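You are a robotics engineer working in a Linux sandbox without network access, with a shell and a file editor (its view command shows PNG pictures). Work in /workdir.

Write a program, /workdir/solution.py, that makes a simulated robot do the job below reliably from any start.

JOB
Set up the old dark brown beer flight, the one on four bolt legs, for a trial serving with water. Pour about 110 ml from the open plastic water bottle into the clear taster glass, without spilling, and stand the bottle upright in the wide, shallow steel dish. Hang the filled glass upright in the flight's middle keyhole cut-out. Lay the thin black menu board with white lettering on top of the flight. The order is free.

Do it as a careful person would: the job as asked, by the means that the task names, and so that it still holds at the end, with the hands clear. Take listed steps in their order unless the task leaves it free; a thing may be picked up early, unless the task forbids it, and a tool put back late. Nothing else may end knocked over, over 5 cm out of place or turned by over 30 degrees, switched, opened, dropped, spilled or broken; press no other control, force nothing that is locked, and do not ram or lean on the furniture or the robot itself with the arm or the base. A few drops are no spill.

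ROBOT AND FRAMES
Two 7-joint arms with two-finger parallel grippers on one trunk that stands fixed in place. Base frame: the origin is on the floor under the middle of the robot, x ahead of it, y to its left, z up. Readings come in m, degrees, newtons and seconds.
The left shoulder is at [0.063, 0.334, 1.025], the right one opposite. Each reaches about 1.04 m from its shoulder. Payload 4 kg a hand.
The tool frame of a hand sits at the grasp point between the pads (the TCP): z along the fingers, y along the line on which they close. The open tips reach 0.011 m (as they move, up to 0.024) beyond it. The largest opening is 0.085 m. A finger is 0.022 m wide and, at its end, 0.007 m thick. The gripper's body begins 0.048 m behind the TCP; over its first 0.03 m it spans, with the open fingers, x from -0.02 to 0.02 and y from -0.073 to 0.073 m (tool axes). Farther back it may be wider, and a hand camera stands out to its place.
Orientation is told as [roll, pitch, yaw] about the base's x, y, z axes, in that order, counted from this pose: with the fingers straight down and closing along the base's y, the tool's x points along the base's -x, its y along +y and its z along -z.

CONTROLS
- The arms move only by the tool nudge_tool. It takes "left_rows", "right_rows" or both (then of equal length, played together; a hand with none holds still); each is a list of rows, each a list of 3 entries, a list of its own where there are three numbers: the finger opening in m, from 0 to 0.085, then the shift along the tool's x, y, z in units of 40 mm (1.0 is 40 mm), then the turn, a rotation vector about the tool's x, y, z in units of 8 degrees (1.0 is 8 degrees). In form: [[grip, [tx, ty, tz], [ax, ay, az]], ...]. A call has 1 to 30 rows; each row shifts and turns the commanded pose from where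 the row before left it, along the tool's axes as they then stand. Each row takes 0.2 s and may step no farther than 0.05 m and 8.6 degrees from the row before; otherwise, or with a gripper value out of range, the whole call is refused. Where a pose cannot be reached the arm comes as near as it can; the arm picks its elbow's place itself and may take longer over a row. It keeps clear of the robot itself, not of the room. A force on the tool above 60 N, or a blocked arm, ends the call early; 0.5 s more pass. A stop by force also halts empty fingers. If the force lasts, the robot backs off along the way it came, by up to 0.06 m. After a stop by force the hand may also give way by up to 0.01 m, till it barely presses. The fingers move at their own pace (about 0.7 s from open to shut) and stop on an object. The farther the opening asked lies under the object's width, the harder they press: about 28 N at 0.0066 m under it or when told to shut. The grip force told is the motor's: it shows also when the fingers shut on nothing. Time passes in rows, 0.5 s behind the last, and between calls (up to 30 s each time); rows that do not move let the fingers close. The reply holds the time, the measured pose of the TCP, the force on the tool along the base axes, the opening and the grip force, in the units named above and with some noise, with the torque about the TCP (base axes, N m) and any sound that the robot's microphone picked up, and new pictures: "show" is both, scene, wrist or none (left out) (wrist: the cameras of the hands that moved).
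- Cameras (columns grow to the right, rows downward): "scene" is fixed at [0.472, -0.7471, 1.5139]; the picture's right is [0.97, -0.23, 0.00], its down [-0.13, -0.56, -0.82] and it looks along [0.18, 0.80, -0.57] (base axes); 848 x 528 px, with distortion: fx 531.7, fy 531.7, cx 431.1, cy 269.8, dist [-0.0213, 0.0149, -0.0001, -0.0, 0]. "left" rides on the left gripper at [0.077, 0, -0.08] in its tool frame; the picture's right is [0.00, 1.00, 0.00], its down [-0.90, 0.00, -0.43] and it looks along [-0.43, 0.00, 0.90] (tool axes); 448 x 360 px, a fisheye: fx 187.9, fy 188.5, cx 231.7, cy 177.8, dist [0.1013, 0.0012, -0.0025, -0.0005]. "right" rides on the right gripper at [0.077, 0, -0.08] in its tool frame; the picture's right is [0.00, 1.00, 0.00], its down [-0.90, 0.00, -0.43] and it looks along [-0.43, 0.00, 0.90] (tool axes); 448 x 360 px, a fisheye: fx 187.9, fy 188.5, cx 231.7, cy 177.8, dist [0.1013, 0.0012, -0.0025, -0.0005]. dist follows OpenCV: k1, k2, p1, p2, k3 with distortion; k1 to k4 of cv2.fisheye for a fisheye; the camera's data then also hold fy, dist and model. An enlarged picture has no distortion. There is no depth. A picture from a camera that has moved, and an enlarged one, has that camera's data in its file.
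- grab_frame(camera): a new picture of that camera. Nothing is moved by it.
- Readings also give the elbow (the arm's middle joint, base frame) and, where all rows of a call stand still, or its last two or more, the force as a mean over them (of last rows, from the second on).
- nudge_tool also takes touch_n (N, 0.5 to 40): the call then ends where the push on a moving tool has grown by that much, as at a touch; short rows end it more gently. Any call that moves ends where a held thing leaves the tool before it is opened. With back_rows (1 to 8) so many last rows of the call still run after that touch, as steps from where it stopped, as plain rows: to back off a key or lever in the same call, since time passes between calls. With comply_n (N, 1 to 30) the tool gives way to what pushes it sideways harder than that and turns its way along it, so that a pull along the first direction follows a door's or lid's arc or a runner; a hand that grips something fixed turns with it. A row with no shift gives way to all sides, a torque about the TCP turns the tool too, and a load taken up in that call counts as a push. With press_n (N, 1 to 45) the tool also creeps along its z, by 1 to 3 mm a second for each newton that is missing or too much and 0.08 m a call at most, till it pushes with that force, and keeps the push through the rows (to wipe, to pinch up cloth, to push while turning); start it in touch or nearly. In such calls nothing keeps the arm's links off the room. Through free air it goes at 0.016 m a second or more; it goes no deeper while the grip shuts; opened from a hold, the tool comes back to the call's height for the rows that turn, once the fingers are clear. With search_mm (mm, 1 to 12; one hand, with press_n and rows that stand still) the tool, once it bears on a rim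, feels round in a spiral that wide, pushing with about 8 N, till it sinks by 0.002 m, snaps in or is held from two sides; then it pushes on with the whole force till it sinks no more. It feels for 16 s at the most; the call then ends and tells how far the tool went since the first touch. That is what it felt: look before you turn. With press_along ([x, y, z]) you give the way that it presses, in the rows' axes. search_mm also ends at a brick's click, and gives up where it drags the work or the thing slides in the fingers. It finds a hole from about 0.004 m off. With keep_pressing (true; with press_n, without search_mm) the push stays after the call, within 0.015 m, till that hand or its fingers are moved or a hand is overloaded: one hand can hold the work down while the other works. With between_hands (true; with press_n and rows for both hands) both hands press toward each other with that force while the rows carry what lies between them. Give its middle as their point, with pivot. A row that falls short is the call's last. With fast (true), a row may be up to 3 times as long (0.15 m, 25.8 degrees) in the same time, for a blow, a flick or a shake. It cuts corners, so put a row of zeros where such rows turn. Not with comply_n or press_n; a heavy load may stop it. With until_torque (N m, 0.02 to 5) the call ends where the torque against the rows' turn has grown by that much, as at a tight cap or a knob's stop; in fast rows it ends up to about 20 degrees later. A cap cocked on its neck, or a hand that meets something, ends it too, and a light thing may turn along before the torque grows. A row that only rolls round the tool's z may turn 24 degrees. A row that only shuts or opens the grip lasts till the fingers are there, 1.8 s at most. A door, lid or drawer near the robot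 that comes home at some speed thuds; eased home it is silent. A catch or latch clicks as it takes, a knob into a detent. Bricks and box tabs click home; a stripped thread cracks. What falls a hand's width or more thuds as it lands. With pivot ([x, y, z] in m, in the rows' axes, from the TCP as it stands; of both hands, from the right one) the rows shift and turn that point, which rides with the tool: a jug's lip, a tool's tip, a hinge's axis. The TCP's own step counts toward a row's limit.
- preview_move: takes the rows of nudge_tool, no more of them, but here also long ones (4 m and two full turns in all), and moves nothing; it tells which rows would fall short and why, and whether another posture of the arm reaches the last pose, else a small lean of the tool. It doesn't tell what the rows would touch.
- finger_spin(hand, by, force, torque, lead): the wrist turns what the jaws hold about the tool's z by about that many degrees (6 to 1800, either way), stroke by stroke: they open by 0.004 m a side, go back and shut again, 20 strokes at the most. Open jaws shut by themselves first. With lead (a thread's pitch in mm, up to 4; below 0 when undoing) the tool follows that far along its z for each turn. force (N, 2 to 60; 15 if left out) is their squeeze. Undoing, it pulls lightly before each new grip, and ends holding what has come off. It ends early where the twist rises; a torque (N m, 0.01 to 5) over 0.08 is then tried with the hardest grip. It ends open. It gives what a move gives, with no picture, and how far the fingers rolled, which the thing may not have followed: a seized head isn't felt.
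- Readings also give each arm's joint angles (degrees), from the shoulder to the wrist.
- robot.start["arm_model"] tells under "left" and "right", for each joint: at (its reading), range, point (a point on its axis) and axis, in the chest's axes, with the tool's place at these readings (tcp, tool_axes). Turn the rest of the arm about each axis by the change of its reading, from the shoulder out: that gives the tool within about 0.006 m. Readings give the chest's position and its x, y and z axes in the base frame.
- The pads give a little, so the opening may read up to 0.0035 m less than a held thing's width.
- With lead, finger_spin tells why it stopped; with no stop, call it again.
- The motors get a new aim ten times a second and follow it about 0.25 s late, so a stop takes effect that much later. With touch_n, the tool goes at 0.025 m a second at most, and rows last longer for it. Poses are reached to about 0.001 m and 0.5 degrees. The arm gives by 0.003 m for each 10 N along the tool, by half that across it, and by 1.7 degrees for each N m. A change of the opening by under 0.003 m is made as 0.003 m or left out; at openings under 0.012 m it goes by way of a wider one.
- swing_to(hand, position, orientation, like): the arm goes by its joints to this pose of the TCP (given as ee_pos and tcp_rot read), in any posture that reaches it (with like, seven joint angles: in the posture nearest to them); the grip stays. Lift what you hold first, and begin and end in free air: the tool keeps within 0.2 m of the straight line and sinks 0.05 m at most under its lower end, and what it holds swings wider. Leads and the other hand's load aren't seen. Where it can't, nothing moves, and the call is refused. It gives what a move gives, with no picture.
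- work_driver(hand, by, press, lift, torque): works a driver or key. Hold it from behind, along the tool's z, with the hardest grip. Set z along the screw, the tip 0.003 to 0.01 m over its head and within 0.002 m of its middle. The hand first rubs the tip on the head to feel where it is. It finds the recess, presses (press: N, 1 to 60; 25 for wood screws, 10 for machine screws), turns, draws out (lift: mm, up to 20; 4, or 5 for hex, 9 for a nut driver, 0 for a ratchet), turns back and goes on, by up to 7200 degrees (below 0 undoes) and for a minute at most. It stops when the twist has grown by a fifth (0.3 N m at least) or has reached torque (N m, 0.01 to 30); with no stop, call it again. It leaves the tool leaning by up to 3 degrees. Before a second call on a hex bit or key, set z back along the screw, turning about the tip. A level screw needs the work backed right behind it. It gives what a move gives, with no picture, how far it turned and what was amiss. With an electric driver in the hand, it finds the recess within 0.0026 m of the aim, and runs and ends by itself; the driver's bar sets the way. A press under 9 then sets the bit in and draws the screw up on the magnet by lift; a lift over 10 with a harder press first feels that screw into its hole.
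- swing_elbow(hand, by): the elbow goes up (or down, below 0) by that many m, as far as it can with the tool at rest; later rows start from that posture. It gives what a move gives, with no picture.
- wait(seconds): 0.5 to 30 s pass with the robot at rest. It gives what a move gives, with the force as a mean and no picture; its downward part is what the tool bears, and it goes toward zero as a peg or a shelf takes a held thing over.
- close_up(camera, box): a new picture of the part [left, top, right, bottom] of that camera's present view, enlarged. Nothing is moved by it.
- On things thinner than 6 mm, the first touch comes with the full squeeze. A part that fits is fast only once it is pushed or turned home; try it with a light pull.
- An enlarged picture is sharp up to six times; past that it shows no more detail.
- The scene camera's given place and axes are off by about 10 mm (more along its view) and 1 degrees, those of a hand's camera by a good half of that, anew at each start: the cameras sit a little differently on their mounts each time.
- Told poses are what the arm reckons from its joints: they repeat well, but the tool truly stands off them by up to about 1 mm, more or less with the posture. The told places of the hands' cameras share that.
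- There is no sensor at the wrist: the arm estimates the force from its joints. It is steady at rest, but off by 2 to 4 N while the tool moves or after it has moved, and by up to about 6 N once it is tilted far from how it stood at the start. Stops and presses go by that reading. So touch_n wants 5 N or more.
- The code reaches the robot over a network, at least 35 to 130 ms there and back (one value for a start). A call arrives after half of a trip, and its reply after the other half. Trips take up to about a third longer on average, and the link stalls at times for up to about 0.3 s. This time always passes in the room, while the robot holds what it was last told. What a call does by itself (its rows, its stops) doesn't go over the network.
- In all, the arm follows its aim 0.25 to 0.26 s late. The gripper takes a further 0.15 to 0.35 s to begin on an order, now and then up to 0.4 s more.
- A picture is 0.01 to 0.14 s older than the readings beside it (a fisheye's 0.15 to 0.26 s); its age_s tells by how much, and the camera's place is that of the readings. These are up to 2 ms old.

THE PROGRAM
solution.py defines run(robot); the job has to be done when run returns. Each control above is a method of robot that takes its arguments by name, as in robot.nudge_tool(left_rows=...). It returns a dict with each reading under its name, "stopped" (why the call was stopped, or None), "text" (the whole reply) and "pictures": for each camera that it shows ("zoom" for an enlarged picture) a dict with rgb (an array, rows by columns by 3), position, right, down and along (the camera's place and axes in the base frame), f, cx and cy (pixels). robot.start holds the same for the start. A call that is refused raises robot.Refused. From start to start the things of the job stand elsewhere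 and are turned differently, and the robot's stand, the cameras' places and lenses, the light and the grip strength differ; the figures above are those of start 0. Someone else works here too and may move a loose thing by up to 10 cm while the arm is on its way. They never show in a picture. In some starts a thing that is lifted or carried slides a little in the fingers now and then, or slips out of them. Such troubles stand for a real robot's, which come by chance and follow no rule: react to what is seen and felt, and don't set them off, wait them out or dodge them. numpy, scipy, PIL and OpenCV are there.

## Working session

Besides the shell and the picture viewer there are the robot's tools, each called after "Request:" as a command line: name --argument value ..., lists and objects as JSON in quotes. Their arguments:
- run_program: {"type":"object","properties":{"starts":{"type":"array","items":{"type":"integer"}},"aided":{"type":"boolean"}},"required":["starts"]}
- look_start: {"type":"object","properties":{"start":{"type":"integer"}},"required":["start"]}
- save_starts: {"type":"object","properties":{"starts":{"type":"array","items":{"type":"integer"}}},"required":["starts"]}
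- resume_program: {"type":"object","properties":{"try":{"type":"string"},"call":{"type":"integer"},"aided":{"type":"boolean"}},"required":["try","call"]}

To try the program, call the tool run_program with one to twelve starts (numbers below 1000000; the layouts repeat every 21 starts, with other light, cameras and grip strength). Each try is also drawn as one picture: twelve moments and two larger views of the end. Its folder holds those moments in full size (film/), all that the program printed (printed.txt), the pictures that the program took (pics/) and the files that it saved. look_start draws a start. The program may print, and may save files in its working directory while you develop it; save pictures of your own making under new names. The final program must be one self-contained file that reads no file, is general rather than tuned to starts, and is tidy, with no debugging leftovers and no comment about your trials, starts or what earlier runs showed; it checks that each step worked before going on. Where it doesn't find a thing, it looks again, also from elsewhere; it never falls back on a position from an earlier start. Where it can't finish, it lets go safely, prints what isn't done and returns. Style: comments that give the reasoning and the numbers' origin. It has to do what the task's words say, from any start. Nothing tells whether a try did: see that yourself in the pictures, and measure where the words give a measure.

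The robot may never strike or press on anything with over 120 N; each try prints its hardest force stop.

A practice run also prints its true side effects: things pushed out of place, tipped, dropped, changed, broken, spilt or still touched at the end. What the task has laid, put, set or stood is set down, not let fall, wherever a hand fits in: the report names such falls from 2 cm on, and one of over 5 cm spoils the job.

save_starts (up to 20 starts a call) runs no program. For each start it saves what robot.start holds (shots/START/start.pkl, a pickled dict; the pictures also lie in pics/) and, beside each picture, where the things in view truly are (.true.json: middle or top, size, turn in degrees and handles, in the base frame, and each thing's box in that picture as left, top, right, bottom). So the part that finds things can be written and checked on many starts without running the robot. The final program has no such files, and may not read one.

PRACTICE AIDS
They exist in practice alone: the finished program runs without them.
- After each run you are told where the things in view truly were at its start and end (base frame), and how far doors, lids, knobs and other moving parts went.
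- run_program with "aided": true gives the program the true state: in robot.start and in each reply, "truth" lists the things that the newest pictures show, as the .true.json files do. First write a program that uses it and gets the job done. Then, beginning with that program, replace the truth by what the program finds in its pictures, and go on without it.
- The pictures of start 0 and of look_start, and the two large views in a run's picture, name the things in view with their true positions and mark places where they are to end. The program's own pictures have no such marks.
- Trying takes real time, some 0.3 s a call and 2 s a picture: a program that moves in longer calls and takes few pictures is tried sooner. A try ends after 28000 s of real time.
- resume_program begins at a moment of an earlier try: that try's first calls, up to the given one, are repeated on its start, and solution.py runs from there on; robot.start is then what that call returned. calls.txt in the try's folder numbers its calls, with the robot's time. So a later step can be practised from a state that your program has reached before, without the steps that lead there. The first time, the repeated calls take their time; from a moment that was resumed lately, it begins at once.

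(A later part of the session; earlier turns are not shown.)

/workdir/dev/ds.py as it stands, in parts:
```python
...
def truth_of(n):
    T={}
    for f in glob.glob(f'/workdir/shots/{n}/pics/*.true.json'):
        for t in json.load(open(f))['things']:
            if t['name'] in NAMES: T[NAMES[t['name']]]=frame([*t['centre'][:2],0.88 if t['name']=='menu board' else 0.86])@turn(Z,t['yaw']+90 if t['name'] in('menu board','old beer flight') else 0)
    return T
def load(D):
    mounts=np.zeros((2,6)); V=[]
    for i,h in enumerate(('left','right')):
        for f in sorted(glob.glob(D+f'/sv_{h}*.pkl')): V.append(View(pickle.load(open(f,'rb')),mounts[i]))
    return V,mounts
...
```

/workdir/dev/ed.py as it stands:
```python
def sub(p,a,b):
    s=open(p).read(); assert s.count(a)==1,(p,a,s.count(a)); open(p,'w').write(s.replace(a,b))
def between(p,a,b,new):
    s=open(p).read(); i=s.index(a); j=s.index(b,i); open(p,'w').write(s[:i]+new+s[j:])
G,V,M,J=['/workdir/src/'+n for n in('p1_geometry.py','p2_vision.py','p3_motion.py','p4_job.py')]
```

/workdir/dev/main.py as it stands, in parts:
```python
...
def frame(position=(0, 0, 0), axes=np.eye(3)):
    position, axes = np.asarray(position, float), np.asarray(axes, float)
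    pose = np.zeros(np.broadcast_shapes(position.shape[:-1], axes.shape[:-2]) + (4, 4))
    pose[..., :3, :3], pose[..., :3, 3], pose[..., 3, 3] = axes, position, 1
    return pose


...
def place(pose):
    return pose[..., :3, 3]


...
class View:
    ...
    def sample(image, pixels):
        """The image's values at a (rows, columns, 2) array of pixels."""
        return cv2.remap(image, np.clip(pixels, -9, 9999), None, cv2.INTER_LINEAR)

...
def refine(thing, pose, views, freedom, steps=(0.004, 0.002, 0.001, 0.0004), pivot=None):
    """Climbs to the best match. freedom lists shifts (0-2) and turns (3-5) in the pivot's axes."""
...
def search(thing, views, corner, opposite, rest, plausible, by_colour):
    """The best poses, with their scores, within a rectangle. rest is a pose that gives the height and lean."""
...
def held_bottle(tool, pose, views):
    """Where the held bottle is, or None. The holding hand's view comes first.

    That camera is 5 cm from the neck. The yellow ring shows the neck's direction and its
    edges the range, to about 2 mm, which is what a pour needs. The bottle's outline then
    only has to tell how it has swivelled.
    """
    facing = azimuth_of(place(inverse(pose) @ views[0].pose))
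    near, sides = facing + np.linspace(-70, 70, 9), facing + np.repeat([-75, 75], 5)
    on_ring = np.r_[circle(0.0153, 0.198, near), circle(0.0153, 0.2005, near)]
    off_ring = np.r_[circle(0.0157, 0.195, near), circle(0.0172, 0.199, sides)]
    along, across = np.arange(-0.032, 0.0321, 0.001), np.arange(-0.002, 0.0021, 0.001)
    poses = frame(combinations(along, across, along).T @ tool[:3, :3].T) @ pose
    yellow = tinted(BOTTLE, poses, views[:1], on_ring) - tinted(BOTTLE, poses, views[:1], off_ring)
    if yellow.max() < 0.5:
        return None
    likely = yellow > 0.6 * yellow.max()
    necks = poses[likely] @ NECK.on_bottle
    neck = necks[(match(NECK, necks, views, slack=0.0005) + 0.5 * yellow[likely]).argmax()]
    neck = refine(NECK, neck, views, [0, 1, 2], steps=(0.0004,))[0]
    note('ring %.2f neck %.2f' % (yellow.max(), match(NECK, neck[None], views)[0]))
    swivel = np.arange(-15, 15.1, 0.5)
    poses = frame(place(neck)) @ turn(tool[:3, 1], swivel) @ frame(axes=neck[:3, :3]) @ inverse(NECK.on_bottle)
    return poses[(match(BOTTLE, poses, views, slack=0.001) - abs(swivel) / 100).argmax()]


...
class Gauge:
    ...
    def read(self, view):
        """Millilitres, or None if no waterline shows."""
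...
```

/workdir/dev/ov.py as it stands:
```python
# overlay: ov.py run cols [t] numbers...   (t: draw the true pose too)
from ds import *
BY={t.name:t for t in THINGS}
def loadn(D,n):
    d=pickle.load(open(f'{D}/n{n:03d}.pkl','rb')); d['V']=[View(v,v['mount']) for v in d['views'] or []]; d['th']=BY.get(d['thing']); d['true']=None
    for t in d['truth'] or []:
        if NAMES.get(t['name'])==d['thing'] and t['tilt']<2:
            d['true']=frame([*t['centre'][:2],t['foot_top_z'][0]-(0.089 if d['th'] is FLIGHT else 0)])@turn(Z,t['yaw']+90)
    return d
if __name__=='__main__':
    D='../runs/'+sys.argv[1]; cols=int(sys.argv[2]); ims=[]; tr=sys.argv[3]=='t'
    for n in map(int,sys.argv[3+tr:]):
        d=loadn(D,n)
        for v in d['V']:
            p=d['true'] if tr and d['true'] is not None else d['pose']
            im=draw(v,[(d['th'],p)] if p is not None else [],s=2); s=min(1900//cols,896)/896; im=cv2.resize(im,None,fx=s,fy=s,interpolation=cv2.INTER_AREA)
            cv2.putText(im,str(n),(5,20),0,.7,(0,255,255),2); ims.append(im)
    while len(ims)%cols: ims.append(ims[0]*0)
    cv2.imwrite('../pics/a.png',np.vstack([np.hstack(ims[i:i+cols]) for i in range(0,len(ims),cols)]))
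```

```bash
cd /workdir; sed -n 345,690p src/p4_job.py
```

```text
        """Picks one of the arm's routes, and sends the free hand to watch a target from the best spot.

        The spot has to be clear of the whole route, and see the target's points while the
        arm is on the legs that busy names. Gives the route's number.
        """
        watcher = self.other(arm)
        self.withdraw(watcher)
        hover, blocks = self.hovering(spots), self.blocks(watcher)
        joints, swing = watcher.rate_swing(hover, blocks)
        self.choose(swing, f"watch the {target.name}")
        spot_cost, ((_, postures),) = watcher.rate_route([(spots, watcher.body(), blocks)], spot_cost + swing, hover, joints)
        watchers = np.concatenate([carried(spots, watcher.body()), watcher.link_spheres(postures[-1])], 1)
        lines = self.sight_lines(spots, target, points)
        hidden = clearance(lines[:, :, :8], self.room(without=(target,))).min(2) < 0
        totals = np.full((len(cost), len(spots)), np.inf)
        for route in np.argsort(cost)[:min(10, np.isfinite(cost).sum())]:
            swept = [arm.blocks(ways[::-2, route], postures[::-2, route]) for ways, postures in tracks]
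            working = [arm.blocks(ways[-1:, route], postures[-1:, route]) for ways, postures in tracks[busy]]
            covered = hidden | (clearance(lines, np.concatenate(working)).min(2) < 0)
            room = clearance(watchers, np.concatenate(swept)) - 0.01
            totals[route] = cost[route] + spot_cost + crowding(room) + 12 * covered.mean(1)
        route, spot = np.unravel_index(self.choose(totals.ravel(), f"watch the {target.name}"), totals.shape)
        note('route cost %.1f; watch az %.0f pitch %.0f at %s cost %.1f' % (cost[route], azimuth_of(spots[spot][:3, 2]), lean_of(spots[spot]) - 90, place(spots[spot]).round(2), spot_cost[spot]))
        watcher.swing(hover[spot], joints[spot])
        watcher.go(spots[spot])
        self.look_again(target, watcher)
        return route

    def carry(self, arm, spots, cost, over, leave):
        """Brings the held thing to a height over the best of the spots (poses of the thing).

        Gives that spot's number, and the tracks from there down and away again.
        """
        self.park(self.other(arm))
        spot, level, swerve = combinations(range(len(spots)), (0.07, 0.145, 0.25), (0, -0.12, 0.12))
        spot = spot.astype(int)
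        goals, heights = spots[spot] @ arm.grip, place(spots[spot])[:, 2] - self.bench
        height = place(arm.aim @ inverse(arm.grip))[2] - self.bench
        start = raised(arm.aim, np.maximum(level - height, 0))
        end = raised(goals, np.maximum(level - heights, over))
        middle = blend(start, end, [0.5])[0]
        middle[:, :3, 3] += circle(swerve, 0, azimuth_of(place(end) - place(start)) + 90)
        body, blocks = arm.body(), self.blocks(arm)
        # The thing may begin inside the dish or a keyhole, so on the way up only the hand is checked.
        legs = [(start, hand_spheres(arm.width), blocks)] + [(way, body, blocks) for way in (middle, end, raised(goals, over))]
        legs += [(raised(way, 0.008), hand_spheres(LET_GO[arm.thing]), blocks) for way in (goals, backed(goals, leave))]
        cost, tracks = arm.rate_route(legs, cost[spot] + 12 * level + 15 * abs(swerve))
        best = self.choose(cost, f"put the {arm.thing.name} down")
        note('put spot %d level %.2f swerve %.2f az %.0f lean %.0f' % (spot[best], level[best], swerve[best], azimuth_of(goals[best][:3, 2]), lean_of(spots[spot[best]])))
        arm.go(start[best], *([middle[best]] if swerve[best] else []), end[best], raised(goals[best], over))
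        return spot[best], [(ways[:, [best]], postures[:, [best]]) for ways, postures in tracks[3:]]

    def lower(self, arm, spot, sink, leave):
        """Lowers the thing till it touches or has gone sink past the spot, opens, and backs away."""
        goal, height = spot @ arm.grip, 0.016
        arm.go(raised(goal, height), pace=(0.008, 3))
        for _ in range(2):  # the force reading drifts by 4 N, so an early touch has to come twice
            # At 1.5 mm a row the stop, which acts 0.25 s late, lets the push grow by 6 N more at most.
            heights = np.linspace(height, -sink, 2 + int((height + sink) / 0.0015))[1:]
            arm.follow(raised(goal, heights), touch_n=7)
            height = place(arm.aim)[2] - place(goal)[2]
            note('down: aim %.4f real %.4f force %s' % (height, place(arm.pose)[2] - place(goal)[2], self.readings[arm.side + '_contact_force']))
            if height < 0.005:
                break
        self.check_grip(arm)
        self.release(arm)
        arm.go(backed(arm.aim, leave), pace=(0.015, 4))

    def release(self, arm):
        """Opens the hand, and takes what it held to stand right under it till a look tells better."""
        thing, pose = arm.thing, arm.pose @ inverse(arm.grip)
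        x, y, z = place(pose)
        level = max((level for level in self.levels(thing) if level < z + 0.01), default=self.bench)
        self.at[thing] = frame((x, y, level)) @ turn(Z, azimuth_of(pose[:3, 0]))
        arm.thing = arm.grip = None
        arm.set_opening(LET_GO[thing])

    def put(self, arm, support, spots, cost, over, sink, leave):
        """Sets the held thing down at the best of the spots (its poses in the support's frame).

        The holding hand's camera is half blind, so the other hand looks at the support and
        the thing before it goes down.
        """
        thing, watcher = arm.thing, self.other(arm)
        best, tracks = self.carry(arm, self.at[support] @ spots, cost, over, leave)
        edge = circle(1, 0, np.arange(0, 360, 45)) * [*support.half, 0] + support.height * Z
        self.post_watcher(arm, np.zeros(1), tracks, slice(1), *self.lookouts(support), support, edge)
        self.check_grip(arm, watcher)
        spot = self.at[support] @ spots[best]
        arm.go(*raised(spot @ arm.grip, [over, 0.016]), pace=(0.008, 3))
        self.check_grip(arm, watcher)
        self.lower(arm, spot, sink, leave)
        self.look_again(thing, arm)
        self.park(watcher)

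    def put_aside(self, arm):
        """Sets a thing that could not be placed down again where it was taken, or on the bench near there."""
        x, y = combinations((0, -0.08, -0.16), (0, 0.08, -0.08))
        spots = frame(np.c_[x, y, 0 * x]) @ self.at[arm.thing]
        spots[1:] = frame(np.c_[place(spots)[1:, :2], np.full(len(x) - 1, self.bench)]) @ turn(Z, azimuth_of(spots[0, :3, 0]))
        usable = clearance(carried(raised(spots, 0.012), skin(arm.thing)), self.room()).min(1) > 0.008
        usable &= place(spots)[:, 0] > BENCH_FRONT + 0.06
        usable[0] = True
        best, _ = self.carry(arm, spots, np.where(usable, 30 * np.hypot(x, y), np.inf), over=0.03, leave=0.06)
        self.lower(arm, spots[best], sink=0.005, leave=0.06)

    # ---- the menu board

    def board_is_laid(self):
        """It lies level on the flight and leaves the middle keyhole free."""
        x, y, z = apply(inverse(self.at[FLIGHT]) @ self.at[BOARD], BOARD.rim[:, 0]).T
        clear = np.hypot(x - FLIGHT.keyhole_x, y).min() > FLIGHT.keyhole_radius + 0.003
        return clear and abs(z - FLIGHT.height).max() < 0.008 and x.max() < 0.09 and abs(y).max() < 0.15

    def lay_board(self):
        """Pinches the board by its long edges and lays it on the strip behind the keyholes."""
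        arm, width = self.left, 2 * BOARD.half[0]
        if arm.thing is None:
            if self.board_is_laid():
                return
            # The hand leans along the board, which keeps its camera over it and its wrist low.
            side, lean, offset = combinations((1, -1), (0, 12, 25), (0, 0.03, -0.03))
            # The tips end 5 mm under the board. Where it lies flat on something they bear on
            # that with about 15 N, and so still catch its 2 mm edges.
            reach = fingertip(width) * np.cos(np.radians(lean)) + 0.011 * np.sin(np.radians(lean))
            grips = aimed(np.c_[0 * side, side * offset, reach - 0.005], -90 * side, 90 - lean)
            cost = (25 - lean) / 5 + (0.03 - offset) / 0.03
            self.take(arm, BOARD, grips, cost, stops=(0.12, 0.05), opening=width + 0.024, width=width)
        # To reach far, the hand has to tip forward. Then the near finger comes down on the
        # flight first, and the board settles from there: by 0.02 m at 30 degrees.
        half_turn, tip = combinations((0, 180), range(0, 33, 4))
        spots = frame(0.034 * X) @ turn(Y, -tip) @ turn(Z, half_turn)
        fingers = carried(spots @ arm.grip, hand_spheres(width))
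        lowest = np.minimum((fingers[..., 2] - fingers[..., 3]).min(1), apply(spots, BOARD.rim[:, 0])[..., 2].min(1))
        spots = raised(spots, FLIGHT.height + 0.001 - lowest)
        self.put(arm, FLIGHT, spots, tip / 3, over=0.025, sink=0, leave=0.04)
        if not self.board_is_laid():
            raise Trouble("the menu board does not lie where it should")

    # ---- the bottle

    def take_bottle(self):
        # The pads lie just under the shoulder, high enough to pass over the flights beside it.
        azimuth, pitch, height = combinations(range(-45, 91, 7), (20, 30), (0.105, 0.122))
        grips = frame(axes=self.at[BOTTLE][:3, :3].T) @ aimed(np.outer(height, Z), azimuth, pitch)
        cost = (pitch - 20) / 5 + (height - 0.105) * 40 + (azimuth / 60) ** 2
        self.take(self.right, BOTTLE, grips, cost, stops=(0.16, 0.1, 0.06), opening=OPEN, width=0.062)

    def pouring(self, tilt, heading, hand):
        """The tool's pose with the bottle tilted toward a heading; hand is the fingers' azimuth from it."""
        grip = self.right.grip
        height, short = (np.interp(tilt, POUR_PATH[:, 0], column) for column in POUR_PATH.T[1:])
        lip = frame((-short, 0, GLASS.height + height))
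        bottle = lip @ turn(Y, tilt) @ frame((-0.011, 0, -BOTTLE.height))
        spin = turn(Z, hand - azimuth_of(np.cross(Z, grip[:3, 1])))
        return frame(place(self.at[GLASS])) @ turn(Z, heading) @ bottle @ spin @ grip

    def pour(self):
        """The right hand pours into the glass where it stands, and the left one watches the level."""
        arm, watcher = self.right, self.left
        if self.water > PORTION - 8:
            return
        if arm.thing is not None and place(arm.grip)[2] > 0.138:  # it has slid till the pads are on its shoulder
            self.put_aside(arm)
        if arm.thing is None:
            self.take_bottle()
        # The bottle tips mostly by a roll of the wrist, so the pads bear its weight by their shape.
        heading, hand = combinations(range(-180, 180, 15), (-85, -70, -55, 55, 70, 85))
        route = [self.pouring(tilt, heading, hand) for tilt in POUR_PATH[:, 0]]
        lifted = raised(arm.aim, place(route[0][0])[2] - place(arm.aim)[2])
        body, room = arm.body(), self.room()
        cost, tracks = arm.rate_route([(way, body, room) for way in [lifted] + route], 2.0 * (abs(hand) < 60))
        self.choose(cost, "pour")
        # From 0.2 m away and 30 degrees above, the whole waterline shows under the rim.
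        azimuth, back, height = combinations(range(-40, 41, 10), (0.15, 0.19), (0.08, 0.1, 0.14))
        spots = self.at[FLIGHT] @ SEAT @ aimed(circle(-back, height, azimuth), azimuth, 20)
        spot_cost = 20 * (abs(height - 0.1) + back - 0.15) + (azimuth / 15) ** 2
        wall = circle(0.018, 0.075, np.arange(0, 360, 45))
        best = self.post_watcher(arm, cost, tracks, slice(-3, None), spots, spot_cost, GLASS, wall)
        way = heading[best], hand[best]
        note('pour heading %.0f hand %.0f' % way)
        arm.go(lifted, self.pouring(0, *way))
        try:
            for start, end in ((0, 45), (45, READY), (READY, READY)):
                self.check_grip(arm, watcher)
                self.look_again(GLASS, watcher)
                self.tip(way, start, end)
            self.dose(way)
        finally:
            if arm.holding:
                self.tip(way, lean_of(arm.aim @ inverse(arm.grip)), 0)

    def tip(self, way, start, end):
        """Tilts the bottle along the pouring path, easing in and out at 3 degrees a row at most."""
        shares = np.linspace(0, 1, 2 + int(abs(end - start) / 2))[1:]
        self.right.go(self.pouring(start, *way))
        self.right.trace([self.pouring(tilt, *way) for tilt in start + (end - start) * shares ** 2 * (3 - 2 * shares)])

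    def dose(self, way):
        """Tilts on in small steps while the left hand's camera reads the level."""
        arm, watcher = self.right, self.left
        box = watcher.box_around(GLASS, self.at[GLASS], 0.004)
        gauge = Gauge(self.at[GLASS], watcher.look(box))
        tilt = READY

        def measure():
            volume = gauge.read(watcher.look(box))
            self.water = self.water if volume is None else volume
            note('t %.2f tilt %.2f real %.2f water %.1f' % (self.readings['t'], tilt, lean_of(arm.pose @ inverse(arm.grip)), self.water))
            return self.readings["t"], self.water

        for _ in range(4):  # the pour, and top-ups if it falls short
            record = [measure()]
            try:
                while True:
                    record.append(measure())
                    # The water sloshes by about 3 ml, so a line is laid through the last readings.
                    times, volumes = np.transpose(record[-4:])
                    flow, water = np.polyfit(times - times[-1], volumes, 1) if len(times) > 2 else (0, volumes[-1])
                    # From a picture to the end of the stream 0.5 s pass, and the next picture is 0.8 s away.
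                    # A level that seems to sink is misread: then it is measured at rest.
                    if water + (0.5 + 0.4) * flow > PORTION or volumes[-1] < volumes[-2] - 10:
                        break
                    # At 89 degrees the bottle holds about 150 ml; if none has come by then, more tilt won't do.
                    if tilt >= (89 if self.water < 2 else POUR_PATH[-1, 0]):
                        raise Trouble("no more water arrives in the glass")
                    # A degree lets out 22 ml, which takes some seconds. The stream is let thin out
                    # to 2 ml/s toward the end, where a late stop then adds little.
                    wanted = 2 + (PORTION - water) / 10
                    tilt += np.clip((wanted - flow) / 12, 0, 1)
                    arm.trace([self.pouring(tilt, *way)])
                    self.check_grip(arm)
            finally:  # whatever ends the pour, the stream is cut at once
                arm.trace([self.pouring(tilt - back, *way) for back in (4, 7)])
            arm.call("wait", seconds=2)
            measure()
            if self.water > PORTION - 5:
                return
            tilt -= 1
            self.tip(way, tilt - 6, tilt)

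    def bottle_is_in_dish(self):
        return self.is_over(self.at[BOTTLE], DISH, frame(), 0.035)

    def stand_bottle(self):
        arm = self.right
        if arm.thing is None:
            if self.bottle_is_in_dish():
                return
            self.take_bottle()
        azimuth = np.arange(-45, 136, 10)
        spots = frame(DISH_FLOOR * Z) @ turn(Z, azimuth - azimuth_of(arm.grip[:3, 2]))
        cost = abs(azimuth - azimuth_of(arm.aim[:3, 2])) / 90
        self.put(arm, DISH, spots, cost, over=0.065, sink=0.005, leave=0.08)
        if not self.bottle_is_in_dish():
            raise Trouble("the bottle does not stand in the dish")

    # ---- the glass

    def glass_is_hung(self):
        return np.linalg.norm(place(self.at[GLASS]) - place(self.at[FLIGHT] @ SEAT)) < 0.008

    def hang_glass(self):
        """Holds the glass just under its rim and lowers it into the keyhole from above."""
        arm, sunk = self.left, FLIGHT.height - place(SEAT)[2]
        if arm.thing is None:
            if self.glass_is_hung():
                return
            azimuth, pitch = combinations(range(-120, 76, 10), (25, 35, 45))
            # As low as it can be with the fingertips 7 mm over the plank when the glass hangs.
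            below = 0.011 * np.cos(np.radians(pitch)) + fingertip(0.064) * np.sin(np.radians(pitch))
            grips = frame(axes=self.at[GLASS][:3, :3].T) @ aimed(np.outer(sunk + 0.007 + below, Z), azimuth, pitch)
            cost = abs(pitch - 30) / 10 + ((azimuth + 20) / 70) ** 2
            self.take(arm, GLASS, grips, cost, stops=(0.12, 0.06), opening=OPEN, width=0.063)
        azimuth = np.arange(-80, 41, 10)
        spots = SEAT @ turn(Z, azimuth - azimuth_of(arm.grip[:3, 2]))
        cost = abs(azimuth - azimuth_of(arm.aim[:3, 2])) / 90
        self.put(arm, FLIGHT, spots, cost, over=sunk + 0.03, sink=0.002, leave=0.08)
        if not self.glass_is_hung():
            raise Trouble("the glass does not hang in the middle keyhole")

    # ---- the whole

    def recover(self):
        """After a trouble: notices what has slipped out, and looks for what is lost."""
        for arm in (self.left, self.right):
            if arm.thing is not None and not arm.holding:
                self.lost.add(arm.thing)
                self.release(arm)
        if self.retries in (4, 8) and self.bench is not None:  # start afresh, with a new look and a new grip
            self.free_hands()
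            for arm in (self.left, self.right):
                self.park(arm)
            self.survey()
        for thing in THINGS:
            if thing in self.lost:
                self.find(thing)

    def attempt(self, what, *parts):
        """Each step begins from what is held and seen, so after a trouble it can simply be run again."""
        for self.retries in range(12):
            try:
                for part in parts:
                    part()
                return True
            except Trouble as trouble:
                print(f"Trouble while trying to {what}: {trouble}.")
        return False

    def free_hands(self):
        for arm in (self.left, self.right):
            if arm.holding:
                self.put_aside(arm)
            elif arm.thing is not None:
                self.release(arm)
        if self.bench is not None:  # before that is known, the hands have not come down
            for arm in (self.left, self.right):
                self.withdraw(arm)

    def run(self):
        """The board goes first, while the flight is bare and no water can be spilt."""
        look, hang, pour = "look over the bench", "hang the glass", "pour the water"
        steps = [(look, self.survey, None), ("lay the menu board on the flight", self.lay_board, look),
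                 (hang, self.hang_glass, look), (pour, self.pour, hang),
                 ("stand the bottle in the dish", self.stand_bottle, pour)]
        undone = [what for what, _, _ in steps]
        for what, step, needed in 2 * steps:  # in a second round, what was in the way may have gone
            if what in undone and needed not in undone:
                if self.attempt(what, self.recover, step):
                    undone.remove(what)
                elif not self.attempt("free the hands", self.free_hands):
                    break
        if not self.attempt("free the hands", self.free_hands):
            undone.append("free the hands")
        print("Not done: " + "; ".join(undone) + "." if undone else f"Done, with {self.water:.0f} ml in the glass.")


def run(robot):
    Job(robot).run()
```

```bash
cd /workdir/dev; cat h2.py; echo ------; cat c3.py; echo ------; cat c5.py; echo -----; cat stub.sh; cat build.py; ls -t | head -40; ls /tmp/mounts.pkl
```

```text
from ov import *
import re,main
M=pickle.load(open('/tmp/mounts.pkl','rb'))
def neck_fit(tool,pose,views):
    facing = azimuth_of(place(inverse(pose) @ views[0].pose))
    near, sides = facing + np.linspace(-70, 70, 9), facing + np.repeat([-75, 75], 5)
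    on_ring = np.r_[circle(0.0153, 0.198, near), circle(0.0153, 0.2005, near)]
    off_ring = np.r_[circle(0.0157, 0.195, near), circle(0.0172, 0.199, sides)]
    along, across = np.arange(-0.036, 0.0361, 0.001), np.arange(-0.004, 0.0041, 0.001)
    poses = frame(combinations(along, across, along).T @ tool[:3, :3].T) @ pose
    yellow = tinted(BOTTLE, poses, views[:1], on_ring) - tinted(BOTTLE, poses, views[:1], off_ring)
    likely = yellow > 0.6 * yellow.max()
    necks = poses[likely] @ NECK.on_bottle
    neck = necks[(match(NECK, necks, views[:NV], slack=0.0005) + 0.5 * yellow[likely]).argmax()]
    return refine(NECK, neck, views[:NV], [0, 1, 2], steps=(0.0004,))[0],yellow.max()
def cases():
  for run,(old,new,b) in M.items():
    D='../runs/'+run
    for k in re.findall(r'\[(\d+)\] in hand bottle',open(D+'/log.txt').read()):
        d=loadn(D,int(k))
        if abs(d['V'][0].mount-old[1]).sum()>1e-9: continue
        d['V'][0].mount[:]=new[1]; d['V'][1].mount[:]=new[0]; yield run[-3:],k,d
if __name__=='__main__':
  NV=int(sys.argv[1]); C=[]; last=None; line=''
  for run,k,d in cases():
    tool=d['tool']; prior=tool@inverse(d['grip']); neck,y=neck_fit(tool,prior,d['V'])
    sw=np.arange(-30,30.1,.5); poses = frame(place(neck)) @ turn(tool[:3, 1], sw) @ frame(axes=neck[:3, :3]) @ inverse(NECK.on_bottle)
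    s=match(BOTTLE,poses,d['V'],slack=.001); C.append(s); b=poses[(s-abs(sw)/300).argmax()]; ax=(inverse(tool)@b)[:3,2]
    if run!=last: print(line); line=run; last=run
    line+=' | %s %s %.0f'%(k,' '.join('%.0f'%x for x in place(inverse(tool)@neck)*1e3),np.degrees(np.arctan2(-ax[2],ax[0])))
  print(line)
  cv2.imwrite('../pics/a.png',cv2.resize(np.clip(np.array(C).T*400,0,255).astype(np.uint8),None,fx=14,fy=4,interpolation=cv2.INTER_NEAREST))
------
from ov import *
import re,os
def settle(thing,pose,view):
    sight = place(pose) + thing.height / 2 * Z - place(view.pose)
    starts = frame(np.outer(np.arange(-0.005, 0.0051, 0.001) / sight[2], sight)) @ pose
    return max((refine(thing, start, [view], [0, 1], steps=(0.002,0.001,0.0004)) for start in starts), key=lambda e:e[1])
R={}
for D in sorted(glob.glob('../runs/028_start*')+glob.glob('../runs/026_start*')):
    n=int(D.split('start')[1]); T=truth_of(n%21)
    for m in range(n%21+21,40,21):
        for k,v in truth_of(m).items(): T.setdefault(k,v)
    for k,name,s in re.findall(r'\[(\d+)\] detect (glass|bottle|dish) at [\d.]+: ([\d.]+)',open(D+'/log.txt').read()):
        d=loadn(D,int(k))
        if len(d['V'])!=1: continue
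        p=d['pose']; key=name; t=T[name]
        if place(p)[2]>.87:
            if name!='glass': continue
            key='hung'; t=T['flight']@SEAT
        e=(place(p)-place(t))[:2]
        if np.linalg.norm(e)>.018: continue
        q,s2=settle(d['th'],p,d['V'][0]); e2=(place(q)-place(t))[:2]
        R.setdefault(key,[]).append((np.linalg.norm(e)*1e3,np.linalg.norm(e2)*1e3,float(s),s2,(place(q)-place(p))[2]*1e3,n,int(k)))
for k,v in R.items():
    v=np.array(v); print(k,len(v)); 
    for i,w in enumerate(('old err','new err','old score','new score','dz')): print('   %-10s'%w,np.percentile(v[:,i],[0,5,50,95,100]).round(2))
    print('   worst',v[np.argsort(-v[:,1])[:4]][:,[5,6,0,1,4]].round(1).tolist())
------
from c1 import *
import main,re
def recal(run):
    V,m=survey_views(run); st=pickle.load(open(f'../runs/{run}/start.pkl','rb'))
    tools=[frame(st[s+'_ee_pos'],Rotation.from_euler('xyz',st[s+'_tcp_rot'],degrees=True).as_matrix()@FINGERS_DOWN) for s in('left','right')]
    out=[]; main.note=lambda t,**d: out.append(t); t=time.time()
    b=calibrate(V,tools,m); return m,b,out,time.time()-t
if __name__=='__main__':
    M={}
    for D in sorted(glob.glob('../runs/028_start*')+glob.glob('../runs/026_start*')):
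        run=D[8:]; m,b,out,t=recal(run); d=pickle.load(open(D+'/n001.pkl','rb')); old=np.array([v['mount'] for v in d['views'][:2]]); M[run]=(old,m,b)
        print(run[-3:],'bench %.4f (%.4f)'%(b,d['bench']),[o.split()[1] for o in out[-3:-1]],out[-1][11:],((m-old)[:,:3]*1e3).round(1).tolist(),np.degrees((m-old)[:,3:]).round(1).tolist(),'%.0fs'%t)
    pickle.dump(M,open('/tmp/mounts.pkl','wb'))
-----
#!/bin/bash
# stub.sh [hook]: development stub with logging
cd /workdir/dev; python3 -c "import ds"
printf "import sys; sys.path.insert(0,'/workdir/dev')\nimport wrap, hooks\ndef run(robot): wrap.run(robot, ${1:-None})\n" > /workdir/solution.py; cat /workdir/solution.py
# builds the self-contained solution.py (or another target) from src, without the development notes
import ast,glob,sys
src=''.join(open(f).read() for f in sorted(glob.glob('/workdir/src/p[1-4]*.py')))
drop=set()
for n in ast.walk(ast.parse(src)):
    if isinstance(n,ast.Expr) and isinstance(n.value,ast.Call) and getattr(n.value.func,'id','')=='note':
        drop|=set(range(n.lineno-1,n.end_lineno))
text=open('/workdir/src/head.txt').read()+''.join(l for i,l in enumerate(src.splitlines(True)) if i not in drop)
assert 'note(' not in text
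compile(text,'solution.py','exec')
open(sys.argv[1] if len(sys.argv)>1 else '/workdir/solution.py','w').write(text)
print(len(text.splitlines()),'lines; longest',max(map(len,text.splitlines())))
main.py
h2.py
c6.py
c5.py
e3.py
c4.py
h1.py
c3.py
c2.py
c1.py
__pycache__
e2.py
g5.py
g4.py
g3.py
g2.py
g1.py
e1.py
t25.py
plan_test.py
src_v2
hooks.py
t24.py
fallback_v1.py
stub.sh
build.py
t23.py
t22.py
t21.py
t20.py
ed.py
t18.py
lg.sh
wrap.py
t19.py
t17.py
t16.py
t15.py
inh.py
t13.py
/tmp/mounts.pkl
```

```bash
cd /workdir/dev; cat > /tmp/e.py <<'EOF'
from ed import *
sub(V,'''        """The image's values at a (rows, columns, 2) array of pixels."""
        return cv2.remap(image, np.clip(pixels, -9, 9999), None, cv2.INTER_LINEAR)''','''        """The image's values at a (rows, columns, 2) array of pixels. OpenCV takes 32766 rows at a time."""
        parts = np.array_split(np.clip(pixels, -9, 9999), 1 + len(pixels) // 30000)
        return np.concatenate([cv2.remap(image, part, None, cv2.INTER_LINEAR) for part in parts])''')
EOF
cp /tmp/e.py e9.py; python3 e9.py; python3 -c "import ds"; (time python3 h2.py 1) 2>&1 | cut -c1-420; cp ../pics/a.png ../pics/a1.png; python3 h2.py 2 | cut -c1-420
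```

```text
100 | 14 87 1 -29 21 | 16 86 0 -29 19 | 18 87 1 -26 18 | 51 83 1 -30 20 | 52 84 1 -31 21
101 | 14 71 2 -23 20 | 16 70 2 -23 20 | 18 70 2 -23 23 | 52 71 2 -23 20 | 53 70 2 -23 20
102 | 14 73 -2 -34 24 | 16 74 -2 -33 23 | 18 68 -1 -34 25 | 20 68 -1 -34 24 | 51 65 -2 -30 26 | 52 66 -2 -30 26
103 | 14 72 -2 -20 20 | 16 73 -2 -20 20 | 18 73 -1 -20 20 | 52 67 -2 -24 23 | 53 68 -2 -24 22
104 | 14 88 -3 -27 22 | 16 89 -3 -27 21 | 18 89 -2 -27 21 | 52 83 -2 -31 21 | 53 84 -2 -31 22
105 | 14 87 -1 -27 20 | 16 87 -0 -25 20 | 18 86 0 -29 21 | 51 88 -0 -25 20 | 52 87 1 -26 18
106 | 14 70 -1 -21 22 | 16 67 -1 -19 20 | 18 68 -1 -21 20 | 53 69 -0 -21 19 | 54 69 -1 -22 19
107 | 14 69 -2 -26 20 | 16 70 -1 -25 20 | 18 70 -1 -25 21 | 51 70 -1 -26 19 | 52 69 -1 -26 20
108 | 14 84 -1 -25 20 | 16 83 -3 -25 18 | 18 83 -1 -23 17 | 57 83 -3 -30 20 | 58 83 -1 -28 19
110 | 31 44 -2 -29 31 | 38 63 -2 -37 29 | 40 64 -2 -39 30 | 42 65 -2 -39 31 | 84 64 -2 -37 30 | 85 64 -2 -37 30
111 | 20 72 1 -25 19 | 22 71 1 -25 20 | 24 69 2 -30 25 | 67 55 2 -31 25 | 69 55 1 -29 25 | 70 55 1 -29 25
112 | 20 91 0 -24 19 | 22 90 0 -27 18 | 24 90 1 -28 19 | 26 90 0 -28 18 | 28 90 1 -27 18 | 67 90 2 -15 14 | 68 91 4 -12 19
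113 | 20 74 2 -22 20 | 22 74 1 -20 20 | 24 74 0 -21 20 | 66 74 1 -22 18 | 67 74 2 -17 16
114 | 20 51 2 -24 24 | 25 89 3 -29 19 | 27 88 2 -29 20 | 29 88 2 -28 20 | 75 88 3 -30 20 | 76 88 3 -31 21
115 | 22 90 2 -25 18 | 24 89 1 -28 19 | 26 89 1 -27 21 | 71 89 1 -27 18 | 72 88 1 -27 18
117 | 20 73 2 -23 19 | 22 72 1 -23 20 | 24 71 1 -24 21 | 72 72 1 -25 20 | 73 72 1 -24 20
118 | 22 70 -1 -24 20 | 24 70 -0 -24 20 | 26 70 -0 -23 20 | 69 70 -1 -24 20 | 70 69 -1 -21 19
119 | 20 72 1 -27 19 | 22 70 2 -24 20 | 24 70 2 -26 22 | 70 57 1 -37 32 | 72 59 0 -39 32 | 73 57 1 -37 30

real	0m17.813s
user	0m32.211s
sys	0m1.194s

100 | 14 87 1 -29 21 | 16 86 0 -29 19 | 18 86 1 -29 20 | 51 83 1 -34 22 | 52 83 1 -34 22
101 | 14 71 2 -23 20 | 16 70 2 -23 20 | 18 69 1 -20 22 | 52 70 2 -23 20 | 53 69 3 -22 20
102 | 14 73 -2 -34 24 | 16 74 -2 -33 23 | 18 68 -1 -34 25 | 20 67 -0 -36 25 | 51 64 -1 -32 27 | 52 66 -1 -33 27
103 | 14 72 -2 -20 20 | 16 73 -2 -20 20 | 18 73 -1 -22 20 | 52 67 -1 -27 24 | 53 68 -1 -27 24
104 | 14 88 -3 -27 22 | 16 89 -3 -27 21 | 18 87 -2 -29 20 | 52 82 -1 -34 23 | 53 83 -2 -34 23
105 | 14 87 -1 -27 20 | 16 87 -0 -25 20 | 18 85 -1 -29 19 | 51 86 -1 -31 20 | 52 85 0 -30 19
106 | 14 70 -1 -21 22 | 16 67 -1 -19 20 | 18 69 -1 -21 20 | 53 69 1 -23 20 | 54 69 1 -24 20
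107 | 14 69 -2 -26 20 | 16 70 -1 -25 20 | 18 69 -0 -27 22 | 51 70 -1 -27 20 | 52 69 -1 -28 20
108 | 14 84 -1 -25 20 | 16 83 -3 -25 18 | 18 83 -1 -25 18 | 57 82 -2 -32 21 | 58 83 -1 -29 19
110 | 31 44 -2 -29 31 | 38 63 -2 -37 29 | 40 64 -2 -39 30 | 42 65 -2 -39 31 | 84 64 -1 -39 30 | 85 64 -2 -40 30
111 | 20 72 1 -25 19 | 22 71 1 -25 20 | 24 67 1 -26 23 | 67 52 1 -34 27 | 69 56 1 -31 26 | 70 52 1 -32 27
112 | 20 91 0 -24 19 | 22 90 0 -27 18 | 24 90 1 -28 19 | 26 90 0 -28 18 | 28 90 0 -26 18 | 67 89 1 -30 18 | 68 90 1 -31 21
113 | 20 74 2 -22 20 | 22 74 1 -20 20 | 24 74 0 -22 20 | 66 74 1 -22 18 | 67 74 0 -24 19
114 | 20 51 2 -24 24 | 25 89 3 -29 19 | 27 88 2 -29 20 | 29 87 0 -29 20 | 75 86 1 -33 21 | 76 85 3 -33 21
115 | 22 90 2 -25 18 | 24 87 2 -29 20 | 26 87 0 -30 20 | 71 86 0 -31 20 | 72 86 0 -31 20
117 | 20 73 2 -23 19 | 22 72 1 -23 20 | 24 69 0 -22 20 | 72 72 1 -26 20 | 73 72 1 -24 20
118 | 22 70 -1 -24 20 | 24 70 -0 -24 20 | 26 70 -0 -23 20 | 69 71 -0 -24 20 | 70 69 -1 -21 19
119 | 20 72 1 -27 19 | 22 70 2 -24 20 | 24 70 1 -26 21 | 70 59 1 -39 32 | 72 59 1 -39 31 | 73 57 1 -37 30
```

```bash
cd /workdir/dev; cat > e9.py <<'EOF'
from ed import *
sub(V,"along, across = np.arange(-0.032, 0.0321, 0.001), np.arange(-0.002, 0.0021, 0.001)","along, across = np.arange(-0.036, 0.0361, 0.001), np.arange(-0.004, 0.0041, 0.001)")
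sub(V,"swivel = np.arange(-15, 15.1, 0.5)","swivel = np.arange(-30, 30.1, 0.5)")
sub(V,"abs(swivel) / 100).argmax()]","abs(swivel) / 300).argmax()]")
EOF
python3 e9.py; python3 -c "import ds"; cat ov.py | head -60; cat c1.py; cat c6.py; cat c4.py
```

```text
# overlay: ov.py run cols [t] numbers...   (t: draw the true pose too)
from ds import *
BY={t.name:t for t in THINGS}
def loadn(D,n):
    d=pickle.load(open(f'{D}/n{n:03d}.pkl','rb')); d['V']=[View(v,v['mount']) for v in d['views'] or []]; d['th']=BY.get(d['thing']); d['true']=None
    for t in d['truth'] or []:
        if NAMES.get(t['name'])==d['thing'] and t['tilt']<2:
            d['true']=frame([*t['centre'][:2],t['foot_top_z'][0]-(0.089 if d['th'] is FLIGHT else 0)])@turn(Z,t['yaw']+90)
    return d
if __name__=='__main__':
    D='../runs/'+sys.argv[1]; cols=int(sys.argv[2]); ims=[]; tr=sys.argv[3]=='t'
    for n in map(int,sys.argv[3+tr:]):
        d=loadn(D,n)
        for v in d['V']:
            p=d['true'] if tr and d['true'] is not None else d['pose']
            im=draw(v,[(d['th'],p)] if p is not None else [],s=2); s=min(1900//cols,896)/896; im=cv2.resize(im,None,fx=s,fy=s,interpolation=cv2.INTER_AREA)
            cv2.putText(im,str(n),(5,20),0,.7,(0,255,255),2); ims.append(im)
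    while len(ims)%cols: ims.append(ims[0]*0)
    cv2.imwrite('../pics/a.png',np.vstack([np.hstack(ims[i:i+cols]) for i in range(0,len(ims),cols)]))
from ov import *
def survey_views(run):
    d=pickle.load(open(f'../runs/{run}/n001.pkl','rb')); mounts=np.zeros((2,6))
    return [View(v,mounts[i%2]) for i,v in enumerate(d['views'])],mounts
def pairs_of(views):
    sift = cv2.SIFT_create(contrastThreshold=0.015, enable_precise_upscale=True)
    rays, marks = [], []
    for view in views:
        grey = cv2.createCLAHE(2.0, (4, 4)).apply(cv2.cvtColor(view.rgb, cv2.COLOR_RGB2GRAY))
        spots, described = sift.detectAndCompute(grey, None)
        ray = np.c_[(np.array([s.pt for s in spots]) - view.centre) / view.f, np.ones(len(spots))]
        rays.append(ray / np.linalg.norm(ray, axis=1, keepdims=True))
        marks.append(np.sqrt(described / described.sum(1, keepdims=True)))
    pairs = [(i, j, rays[i][best.queryIdx], rays[j][best.trainIdx]) for i, j in itertools.combinations(range(len(views)), 2)
             for best, second in cv2.BFMatcher().knnMatch(marks[i], marks[j], 2) if best.distance < 0.8 * second.distance]
    return list(map(np.array, zip(*pairs)))
def cal(views,mounts,P,fs):
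    first,second,ra,rb=P
    # optical axis of the fisheye in each view's frame
    def meet(values):
        mounts[:] = values[:12].reshape(mounts.shape); s=values[12:]
        A=ra*np.c_[1/(1+s[first%2]),1/(1+s[first%2]),np.ones(len(ra))]; B=rb*np.c_[1/(1+s[second%2]),1/(1+s[second%2]),np.ones(len(ra))]
        A/=np.linalg.norm(A,axis=1,keepdims=True); B/=np.linalg.norm(B,axis=1,keepdims=True)
        poses = np.array([view.pose for view in views])
        a = np.einsum("nij,nj->ni", poses[first, :3, :3], A); b = np.einsum("nij,nj->ni", poses[second, :3, :3], B)
        base = place(poses[second]) - place(poses[first])
        normal, side_a, side_b = np.cross(a, b), np.cross(base, a), np.cross(base, b)
        miss = (normal * base).sum(1) / np.sqrt((side_a ** 2 + side_b ** 2).sum(1) + 1e-12)
        sine = np.linalg.norm(normal, axis=1) + 1e-9
        range_a, range_b = (side_b * normal).sum(1) / sine ** 2, (side_a * normal).sum(1) / sine ** 2
        return miss, place(poses[first]) + a * range_a[:, None], np.minimum(range_a, range_b), sine
    values=np.zeros(14); spread=np.r_[np.tile([0.005]*3+[0.009]*3,2),fs,fs]
    for limit in (0.04,0.01,0.004,0.004):
        miss, points, distance, sine = meet(values)
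        good = (abs(miss) < limit) & (distance > 0.15) & (distance < 1.5) & (sine > 0.1) & (points[:, 2] > 0.7)
        r=least_squares(lambda v: np.r_[meet(v)[0][good]*4/limit, v/spread],values,loss='cauchy',x_scale=spread); values=r.x
    miss=meet(values)[0]
    return values,good.sum(),np.median(abs(miss[good]))*1e3
if __name__=='__main__':
  for run in sys.argv[1:]:
    V,m=survey_views(run); P=pairs_of(V)
    for fs in(1e-6,.02):
        v,n,e=cal(V,m,P,fs); print(run[-3:],(v[:3]*1e3).round(1),(v[6:9]*1e3).round(1),'rot',np.degrees(v[3:6]).round(1),np.degrees(v[9:12]).round(1),'f%',(v[12:]*100).round(2),n,'%.3f'%e)
from ov import *
import re
M=pickle.load(open('/tmp/mounts.pkl','rb'))
def fit3(thing,pose,view):
    sight = place(pose) + thing.height / 2 * Z - place(view.pose)
    starts = frame(np.outer(np.arange(-0.008, 0.0081, 0.001) / sight[2], sight)) @ pose
    return max((refine(thing, start, [view], [0, 1], steps=(0.004,0.002,0.001,0.0004)) for start in starts), key=lambda e:e[1])
A=[]
for run,(old,new,b) in M.items():
    D='../runs/'+run; n=int(run[-3:]); T=truth_of(n%21)
    for m in range(n%21+21,40,21):
        for k,v in truth_of(m).items(): T.setdefault(k,v)
    line=run[-3:]
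    for name in('bottle','glass'):
        rows=[]
        for k in re.findall(r'\[(\d+)\] detect %s at 0.8[56]'%name,open(D+'/log.txt').read()):
            d=loadn(D,int(k))
            if len(d['V'])!=1 or np.linalg.norm((place(d['pose'])-place(T[name]))[:2])>.013: continue
            v=d['V'][0]; i=np.argmin(abs(old-v.mount).sum(1))
            if abs(old[i]-v.mount).sum()>1e-9 or i!=(name=='bottle'): continue
            r=[]
            for m in(old,new): v.mount[:]=m[i]; r.append((place(fit3(d['th'],T[name],v)[0])-place(T[name]))*1e3)
            rows.append(r)
            if len(rows)==(3 if name=='bottle' else 2): break
        if rows: r=np.array(rows).mean(0); A.append(r); line+=' | %s old %s new %s'%(name,r[0].round(1),r[1].round(1))
    print(line)
A=np.array(A); print('mean',A.mean(0).round(2),'rms',np.sqrt((A**2).mean(0)).round(2),'max',np.linalg.norm(A,axis=2).max(0))
from c1 import *
from scipy.optimize import minimize
class Fingers:
    height=0; size=.05
    def __init__(s,p): s.set(p)
    def set(s,p):
        x0,x1,y0,y1,z1,z0=p
        def line(a,b,n): return strokes(np.linspace(a,b,n+1))
        one=np.concatenate([line((x0,y0,z0),(x0,y0,z1-.002),8),line((x0+.002,y0,z1),(x1-.002,y0,z1),6),line((x1,y0+.001,z1),(x1,y1-.001,z1),4),line((x1,y1,z1-.002),(x1,y1,z0),8),line((x1,y0,z1-.002),(x1,y0,z0),8)])
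        s.rim=np.r_[one,one*[1,-1,1]]
    def outline(s,eyes): return np.broadcast_to(s.rim,(len(eyes),)+s.rim.shape)
def data():
    out=[]
    for D in sorted(glob.glob('../runs/028_start*')+glob.glob('../runs/026_start*')):
        d=pickle.load(open(D+'/n001.pkl','rb')); st=pickle.load(open(D+'/start.pkl','rb'))
        for i,side in enumerate(('left','right')):
            v=View(d['views'][i],d['views'][i]['mount'].copy())
            tool=frame(st[side+'_ee_pos'],Rotation.from_euler('xyz',st[side+'_tcp_rot'],degrees=True).as_matrix()@FINGERS_DOWN)
            out.append((D[-3:],side,v,tool))
    return out
if __name__=='__main__':
    S=data(); p=np.array([-.011,.011,.0425,.05,.011,-.022]); F=Fingers(p)
    for it in range(3):
        P=[refine(F,t,[v],[0,1,2],steps=(.003,.002,.001,.0004,.0002)) for _,_,v,t in S]
        off=np.array([place(inverse(s[3])@q[0]) for s,q in zip(S,P)])*1e3
        print('mean',off.mean(0).round(2),'sd',off.std(0).round(2),'score',np.percentile([q[1] for q in P],[0,50,100]).round(2))
        def sc(x):
            F.set(p+np.r_[x,0]*1e-3); return -np.mean([match(F,q[0][None],[s[2]],0)[0] for s,q in zip(S,P)])
        x=minimize(sc,np.zeros(5),method='Nelder-Mead',options=dict(initial_simplex=np.r_[np.zeros((1,5)),np.eye(5)*.7],xatol=.03)).x; p=p+np.r_[x,0]*1e-3; F.set(p); print(p*1e3)
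    for s,o,q in zip(S,off,P):
        if np.linalg.norm(o-off.mean(0))>2: print(s[0],s[1],(o-off.mean(0)).round(1),'%.2f'%q[1])
    cv2.imwrite('../pics/a.png',np.vstack([draw(S[i][2],[(F,P[i][0])],s=4)[950:1500,150:1650] for i in(25,34)]))
```

```bash
cd /workdir/dev; cat > c7.py <<'EOF'
from ov import *
import re
M=pickle.load(open('/tmp/mounts.pkl','rb'))
def settle(thing,pose,view):
    sight = place(pose) + thing.height / 2 * Z - place(view.pose)
    starts = frame(np.outer(np.arange(-0.004, 0.0041, 0.001) / sight[2], sight)) @ pose
    return max((refine(thing, start, [view], [0, 1], steps=(0.002,0.001,0.0004)) for start in starts), key=lambda e:e[1])
R={}
for run,(old,new,b) in M.items():
    D='../runs/'+run; n=int(run[-3:]); T=truth_of(n%21)
    for m in range(n%21+21,40,21):
        for k,v in truth_of(m).items(): T.setdefault(k,v)
    for k,name,s in re.findall(r'\[(\d+)\] detect (glass|bottle|dish) at [\d.]+: ([\d.]+)',open(D+'/log.txt').read()):
        d=loadn(D,int(k))
        if len(d['V'])!=1: continue
        v=d['V'][0]; i=np.argmin(abs(old-v.mount).sum(1))
        if abs(old[i]-v.mount).sum()>1e-9: continue
        v.mount[:]=new[i]
        p=d['pose']; key=name; t=T[name]; lev=b
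        if place(p)[2]>.87:
            if name!='glass': continue
            key='hung'; t=T['flight']@SEAT; lev=b+.049
        if np.linalg.norm((place(p)-place(t))[:2])>.018: continue
        rest=frame((*place(t)[:2],lev))
        f=search(d['th'],[v],place(t)[:2]-.025,place(t)[:2]+.025,rest,lambda p:True,name=='bottle')
        p,s1=max(f,key=lambda e:e[1],default=(rest,0)); e=(place(p)-place(t))[:2]
        q,s2=settle(d['th'],p,v); e2=(place(q)-place(t))[:2]
        R.setdefault(key,[]).append((np.linalg.norm(e)*1e3,np.linalg.norm(e2)*1e3,s1,s2,(place(q)-place(p))[2]*1e3,n,int(k)))
for k,v in R.items():
    v=np.array(v); print(k,len(v)); 
    for i,w in enumerate(('fix err','free err','fix score','free score','dz')): print('   %-10s'%w,np.percentile(v[:,i],[0,5,50,95,100]).round(2))
    print('   worst fix',v[np.argsort(-v[:,0])[:5]][:,[5,6,0,1,4]].round(1).tolist())
    print('   worst free',v[np.argsort(-v[:,1])[:5]][:,[5,6,0,1,4]].round(1).tolist())
    print('   low score',v[np.argsort(v[:,2])[:5]][:,[5,6,2,3]].round(2).tolist())
EOF
time python3 c7.py
```

```text
bottle 66
   fix err    [ 0.4   0.45  2.71  6.88 10.21]
   free err   [0.27 0.4  1.85 3.65 4.75]
   fix score  [0.41 0.64 0.85 1.09 1.15]
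   free score [0.7  0.84 0.96 1.11 1.16]
   dz         [-1.    0.    1.    3.75  4.  ]
   worst fix [[119.0, 18.0, 10.2, 2.4, 3.0], [112.0, 16.0, 9.2, 2.7, 2.0], [111.0, 18.0, 7.6, 2.4, 2.0], [114.0, 23.0, 7.0, 1.6, 1.0], [116.0, 27.0, 6.5, 2.4, 1.0]]
   worst free [[117.0, 18.0, 5.2, 4.7, 1.0], [117.0, 17.0, 4.7, 4.1, 1.0], [108.0, 11.0, 3.9, 3.9, 0.0], [117.0, 16.0, 4.5, 3.7, 1.0], [112.0, 18.0, 4.9, 3.6, 4.0]]
   low score [[102.0, 12.0, 0.41, 0.72], [113.0, 16.0, 0.6, 0.96], [114.0, 23.0, 0.61, 0.89], [119.0, 18.0, 0.64, 0.96], [102.0, 11.0, 0.64, 0.87]]
glass 75
   fix err    [ 0.    0.4   1.08  3.88 17.49]
   free err   [ 0.    0.23  1.08  8.2  18.02]
   fix score  [0.54 0.66 0.84 1.09 1.1 ]
   free score [0.56 0.71 0.87 1.13 1.18]
   dz         [-4.  -2.3  0.   3.   4. ]
   worst fix [[100.0, 59.0, 17.5, 17.5, 0.0], [100.0, 58.0, 17.2, 18.0, -1.0], [112.0, 10.0, 5.0, 4.3, 3.0], [112.0, 11.0, 5.0, 4.5, 4.0], [102.0, 19.0, 3.4, 1.8, 2.0]]
   worst free [[100.0, 58.0, 17.2, 18.0, -1.0], [100.0, 59.0, 17.5, 17.5, 0.0], [106.0, 19.0, 0.4, 8.7, -3.0], [106.0, 17.0, 0.6, 8.4, -3.0], [106.0, 15.0, 0.7, 8.1, -3.0]]
   low score [[104.0, 56.0, 0.54, 0.56], [108.0, 61.0, 0.57, 0.62], [102.0, 55.0, 0.64, 0.71], [106.0, 15.0, 0.64, 0.75], [111.0, 11.0, 0.66, 0.68]]
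dish 20
   fix err    [0.4  0.56 1.17 2.29 3.4 ]
   free err   [0.57 0.72 1.52 2.49 3.4 ]
   fix score  [0.92 0.92 1.06 1.21 1.27]
   free score [0.92 0.93 1.08 1.29 1.36]
   dz         [-1.   -0.05  1.    3.    3.  ]
   worst fix [[112.0, 66.0, 3.4, 3.4, 0.0], [114.0, 74.0, 2.2, 1.8, 3.0], [106.0, 52.0, 2.1, 2.1, 0.0], [105.0, 50.0, 2.0, 2.0, 0.0], [102.0, 50.0, 1.5, 1.0, 3.0]]
   worst free [[112.0, 66.0, 3.4, 3.4, 0.0], [101.0, 51.0, 1.0, 2.4, 1.0], [106.0, 52.0, 2.1, 2.1, 0.0], [105.0, 50.0, 2.0, 2.0, 0.0], [110.0, 83.0, 1.0, 2.0, 2.0]]
   low score [[112.0, 66.0, 0.92, 0.92], [111.0, 68.0, 0.92, 0.93], [100.0, 50.0, 0.96, 0.99], [107.0, 50.0, 0.96, 1.04], [106.0, 52.0, 0.99, 0.99]]
hung 60
   fix err    [ 0.4   0.6   2.01  7.63 11.56]
   free err   [ 0.32  0.72  1.95  5.45 12.94]
   fix score  [0.47 0.51 0.59 0.78 0.96]
   free score [0.52 0.56 0.63 0.9  0.96]
   dz         [-4. -3.  1.  3.  4.]
   worst fix [[118.0, 19.0, 11.6, 1.3, 3.0], [113.0, 25.0, 10.0, 2.3, 1.0], [118.0, 21.0, 9.1, 1.2, 2.0], [118.0, 25.0, 7.5, 1.2, 2.0], [118.0, 23.0, 7.0, 0.8, 2.0]]
   worst free [[117.0, 25.0, 4.2, 12.9, -3.0], [115.0, 27.0, 0.7, 6.7, -3.0], [115.0, 21.0, 0.6, 6.6, -3.0], [118.0, 27.0, 7.0, 5.4, 4.0], [112.0, 19.0, 6.4, 4.2, 1.0]]
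   low score [[103.0, 62.0, 0.47, 0.63], [118.0, 27.0, 0.49, 0.56], [113.0, 21.0, 0.5, 0.57], [118.0, 21.0, 0.51, 0.52], [118.0, 19.0, 0.52, 0.53]]
real	0m24.533s
user	0m23.635s
sys	0m0.797s
```

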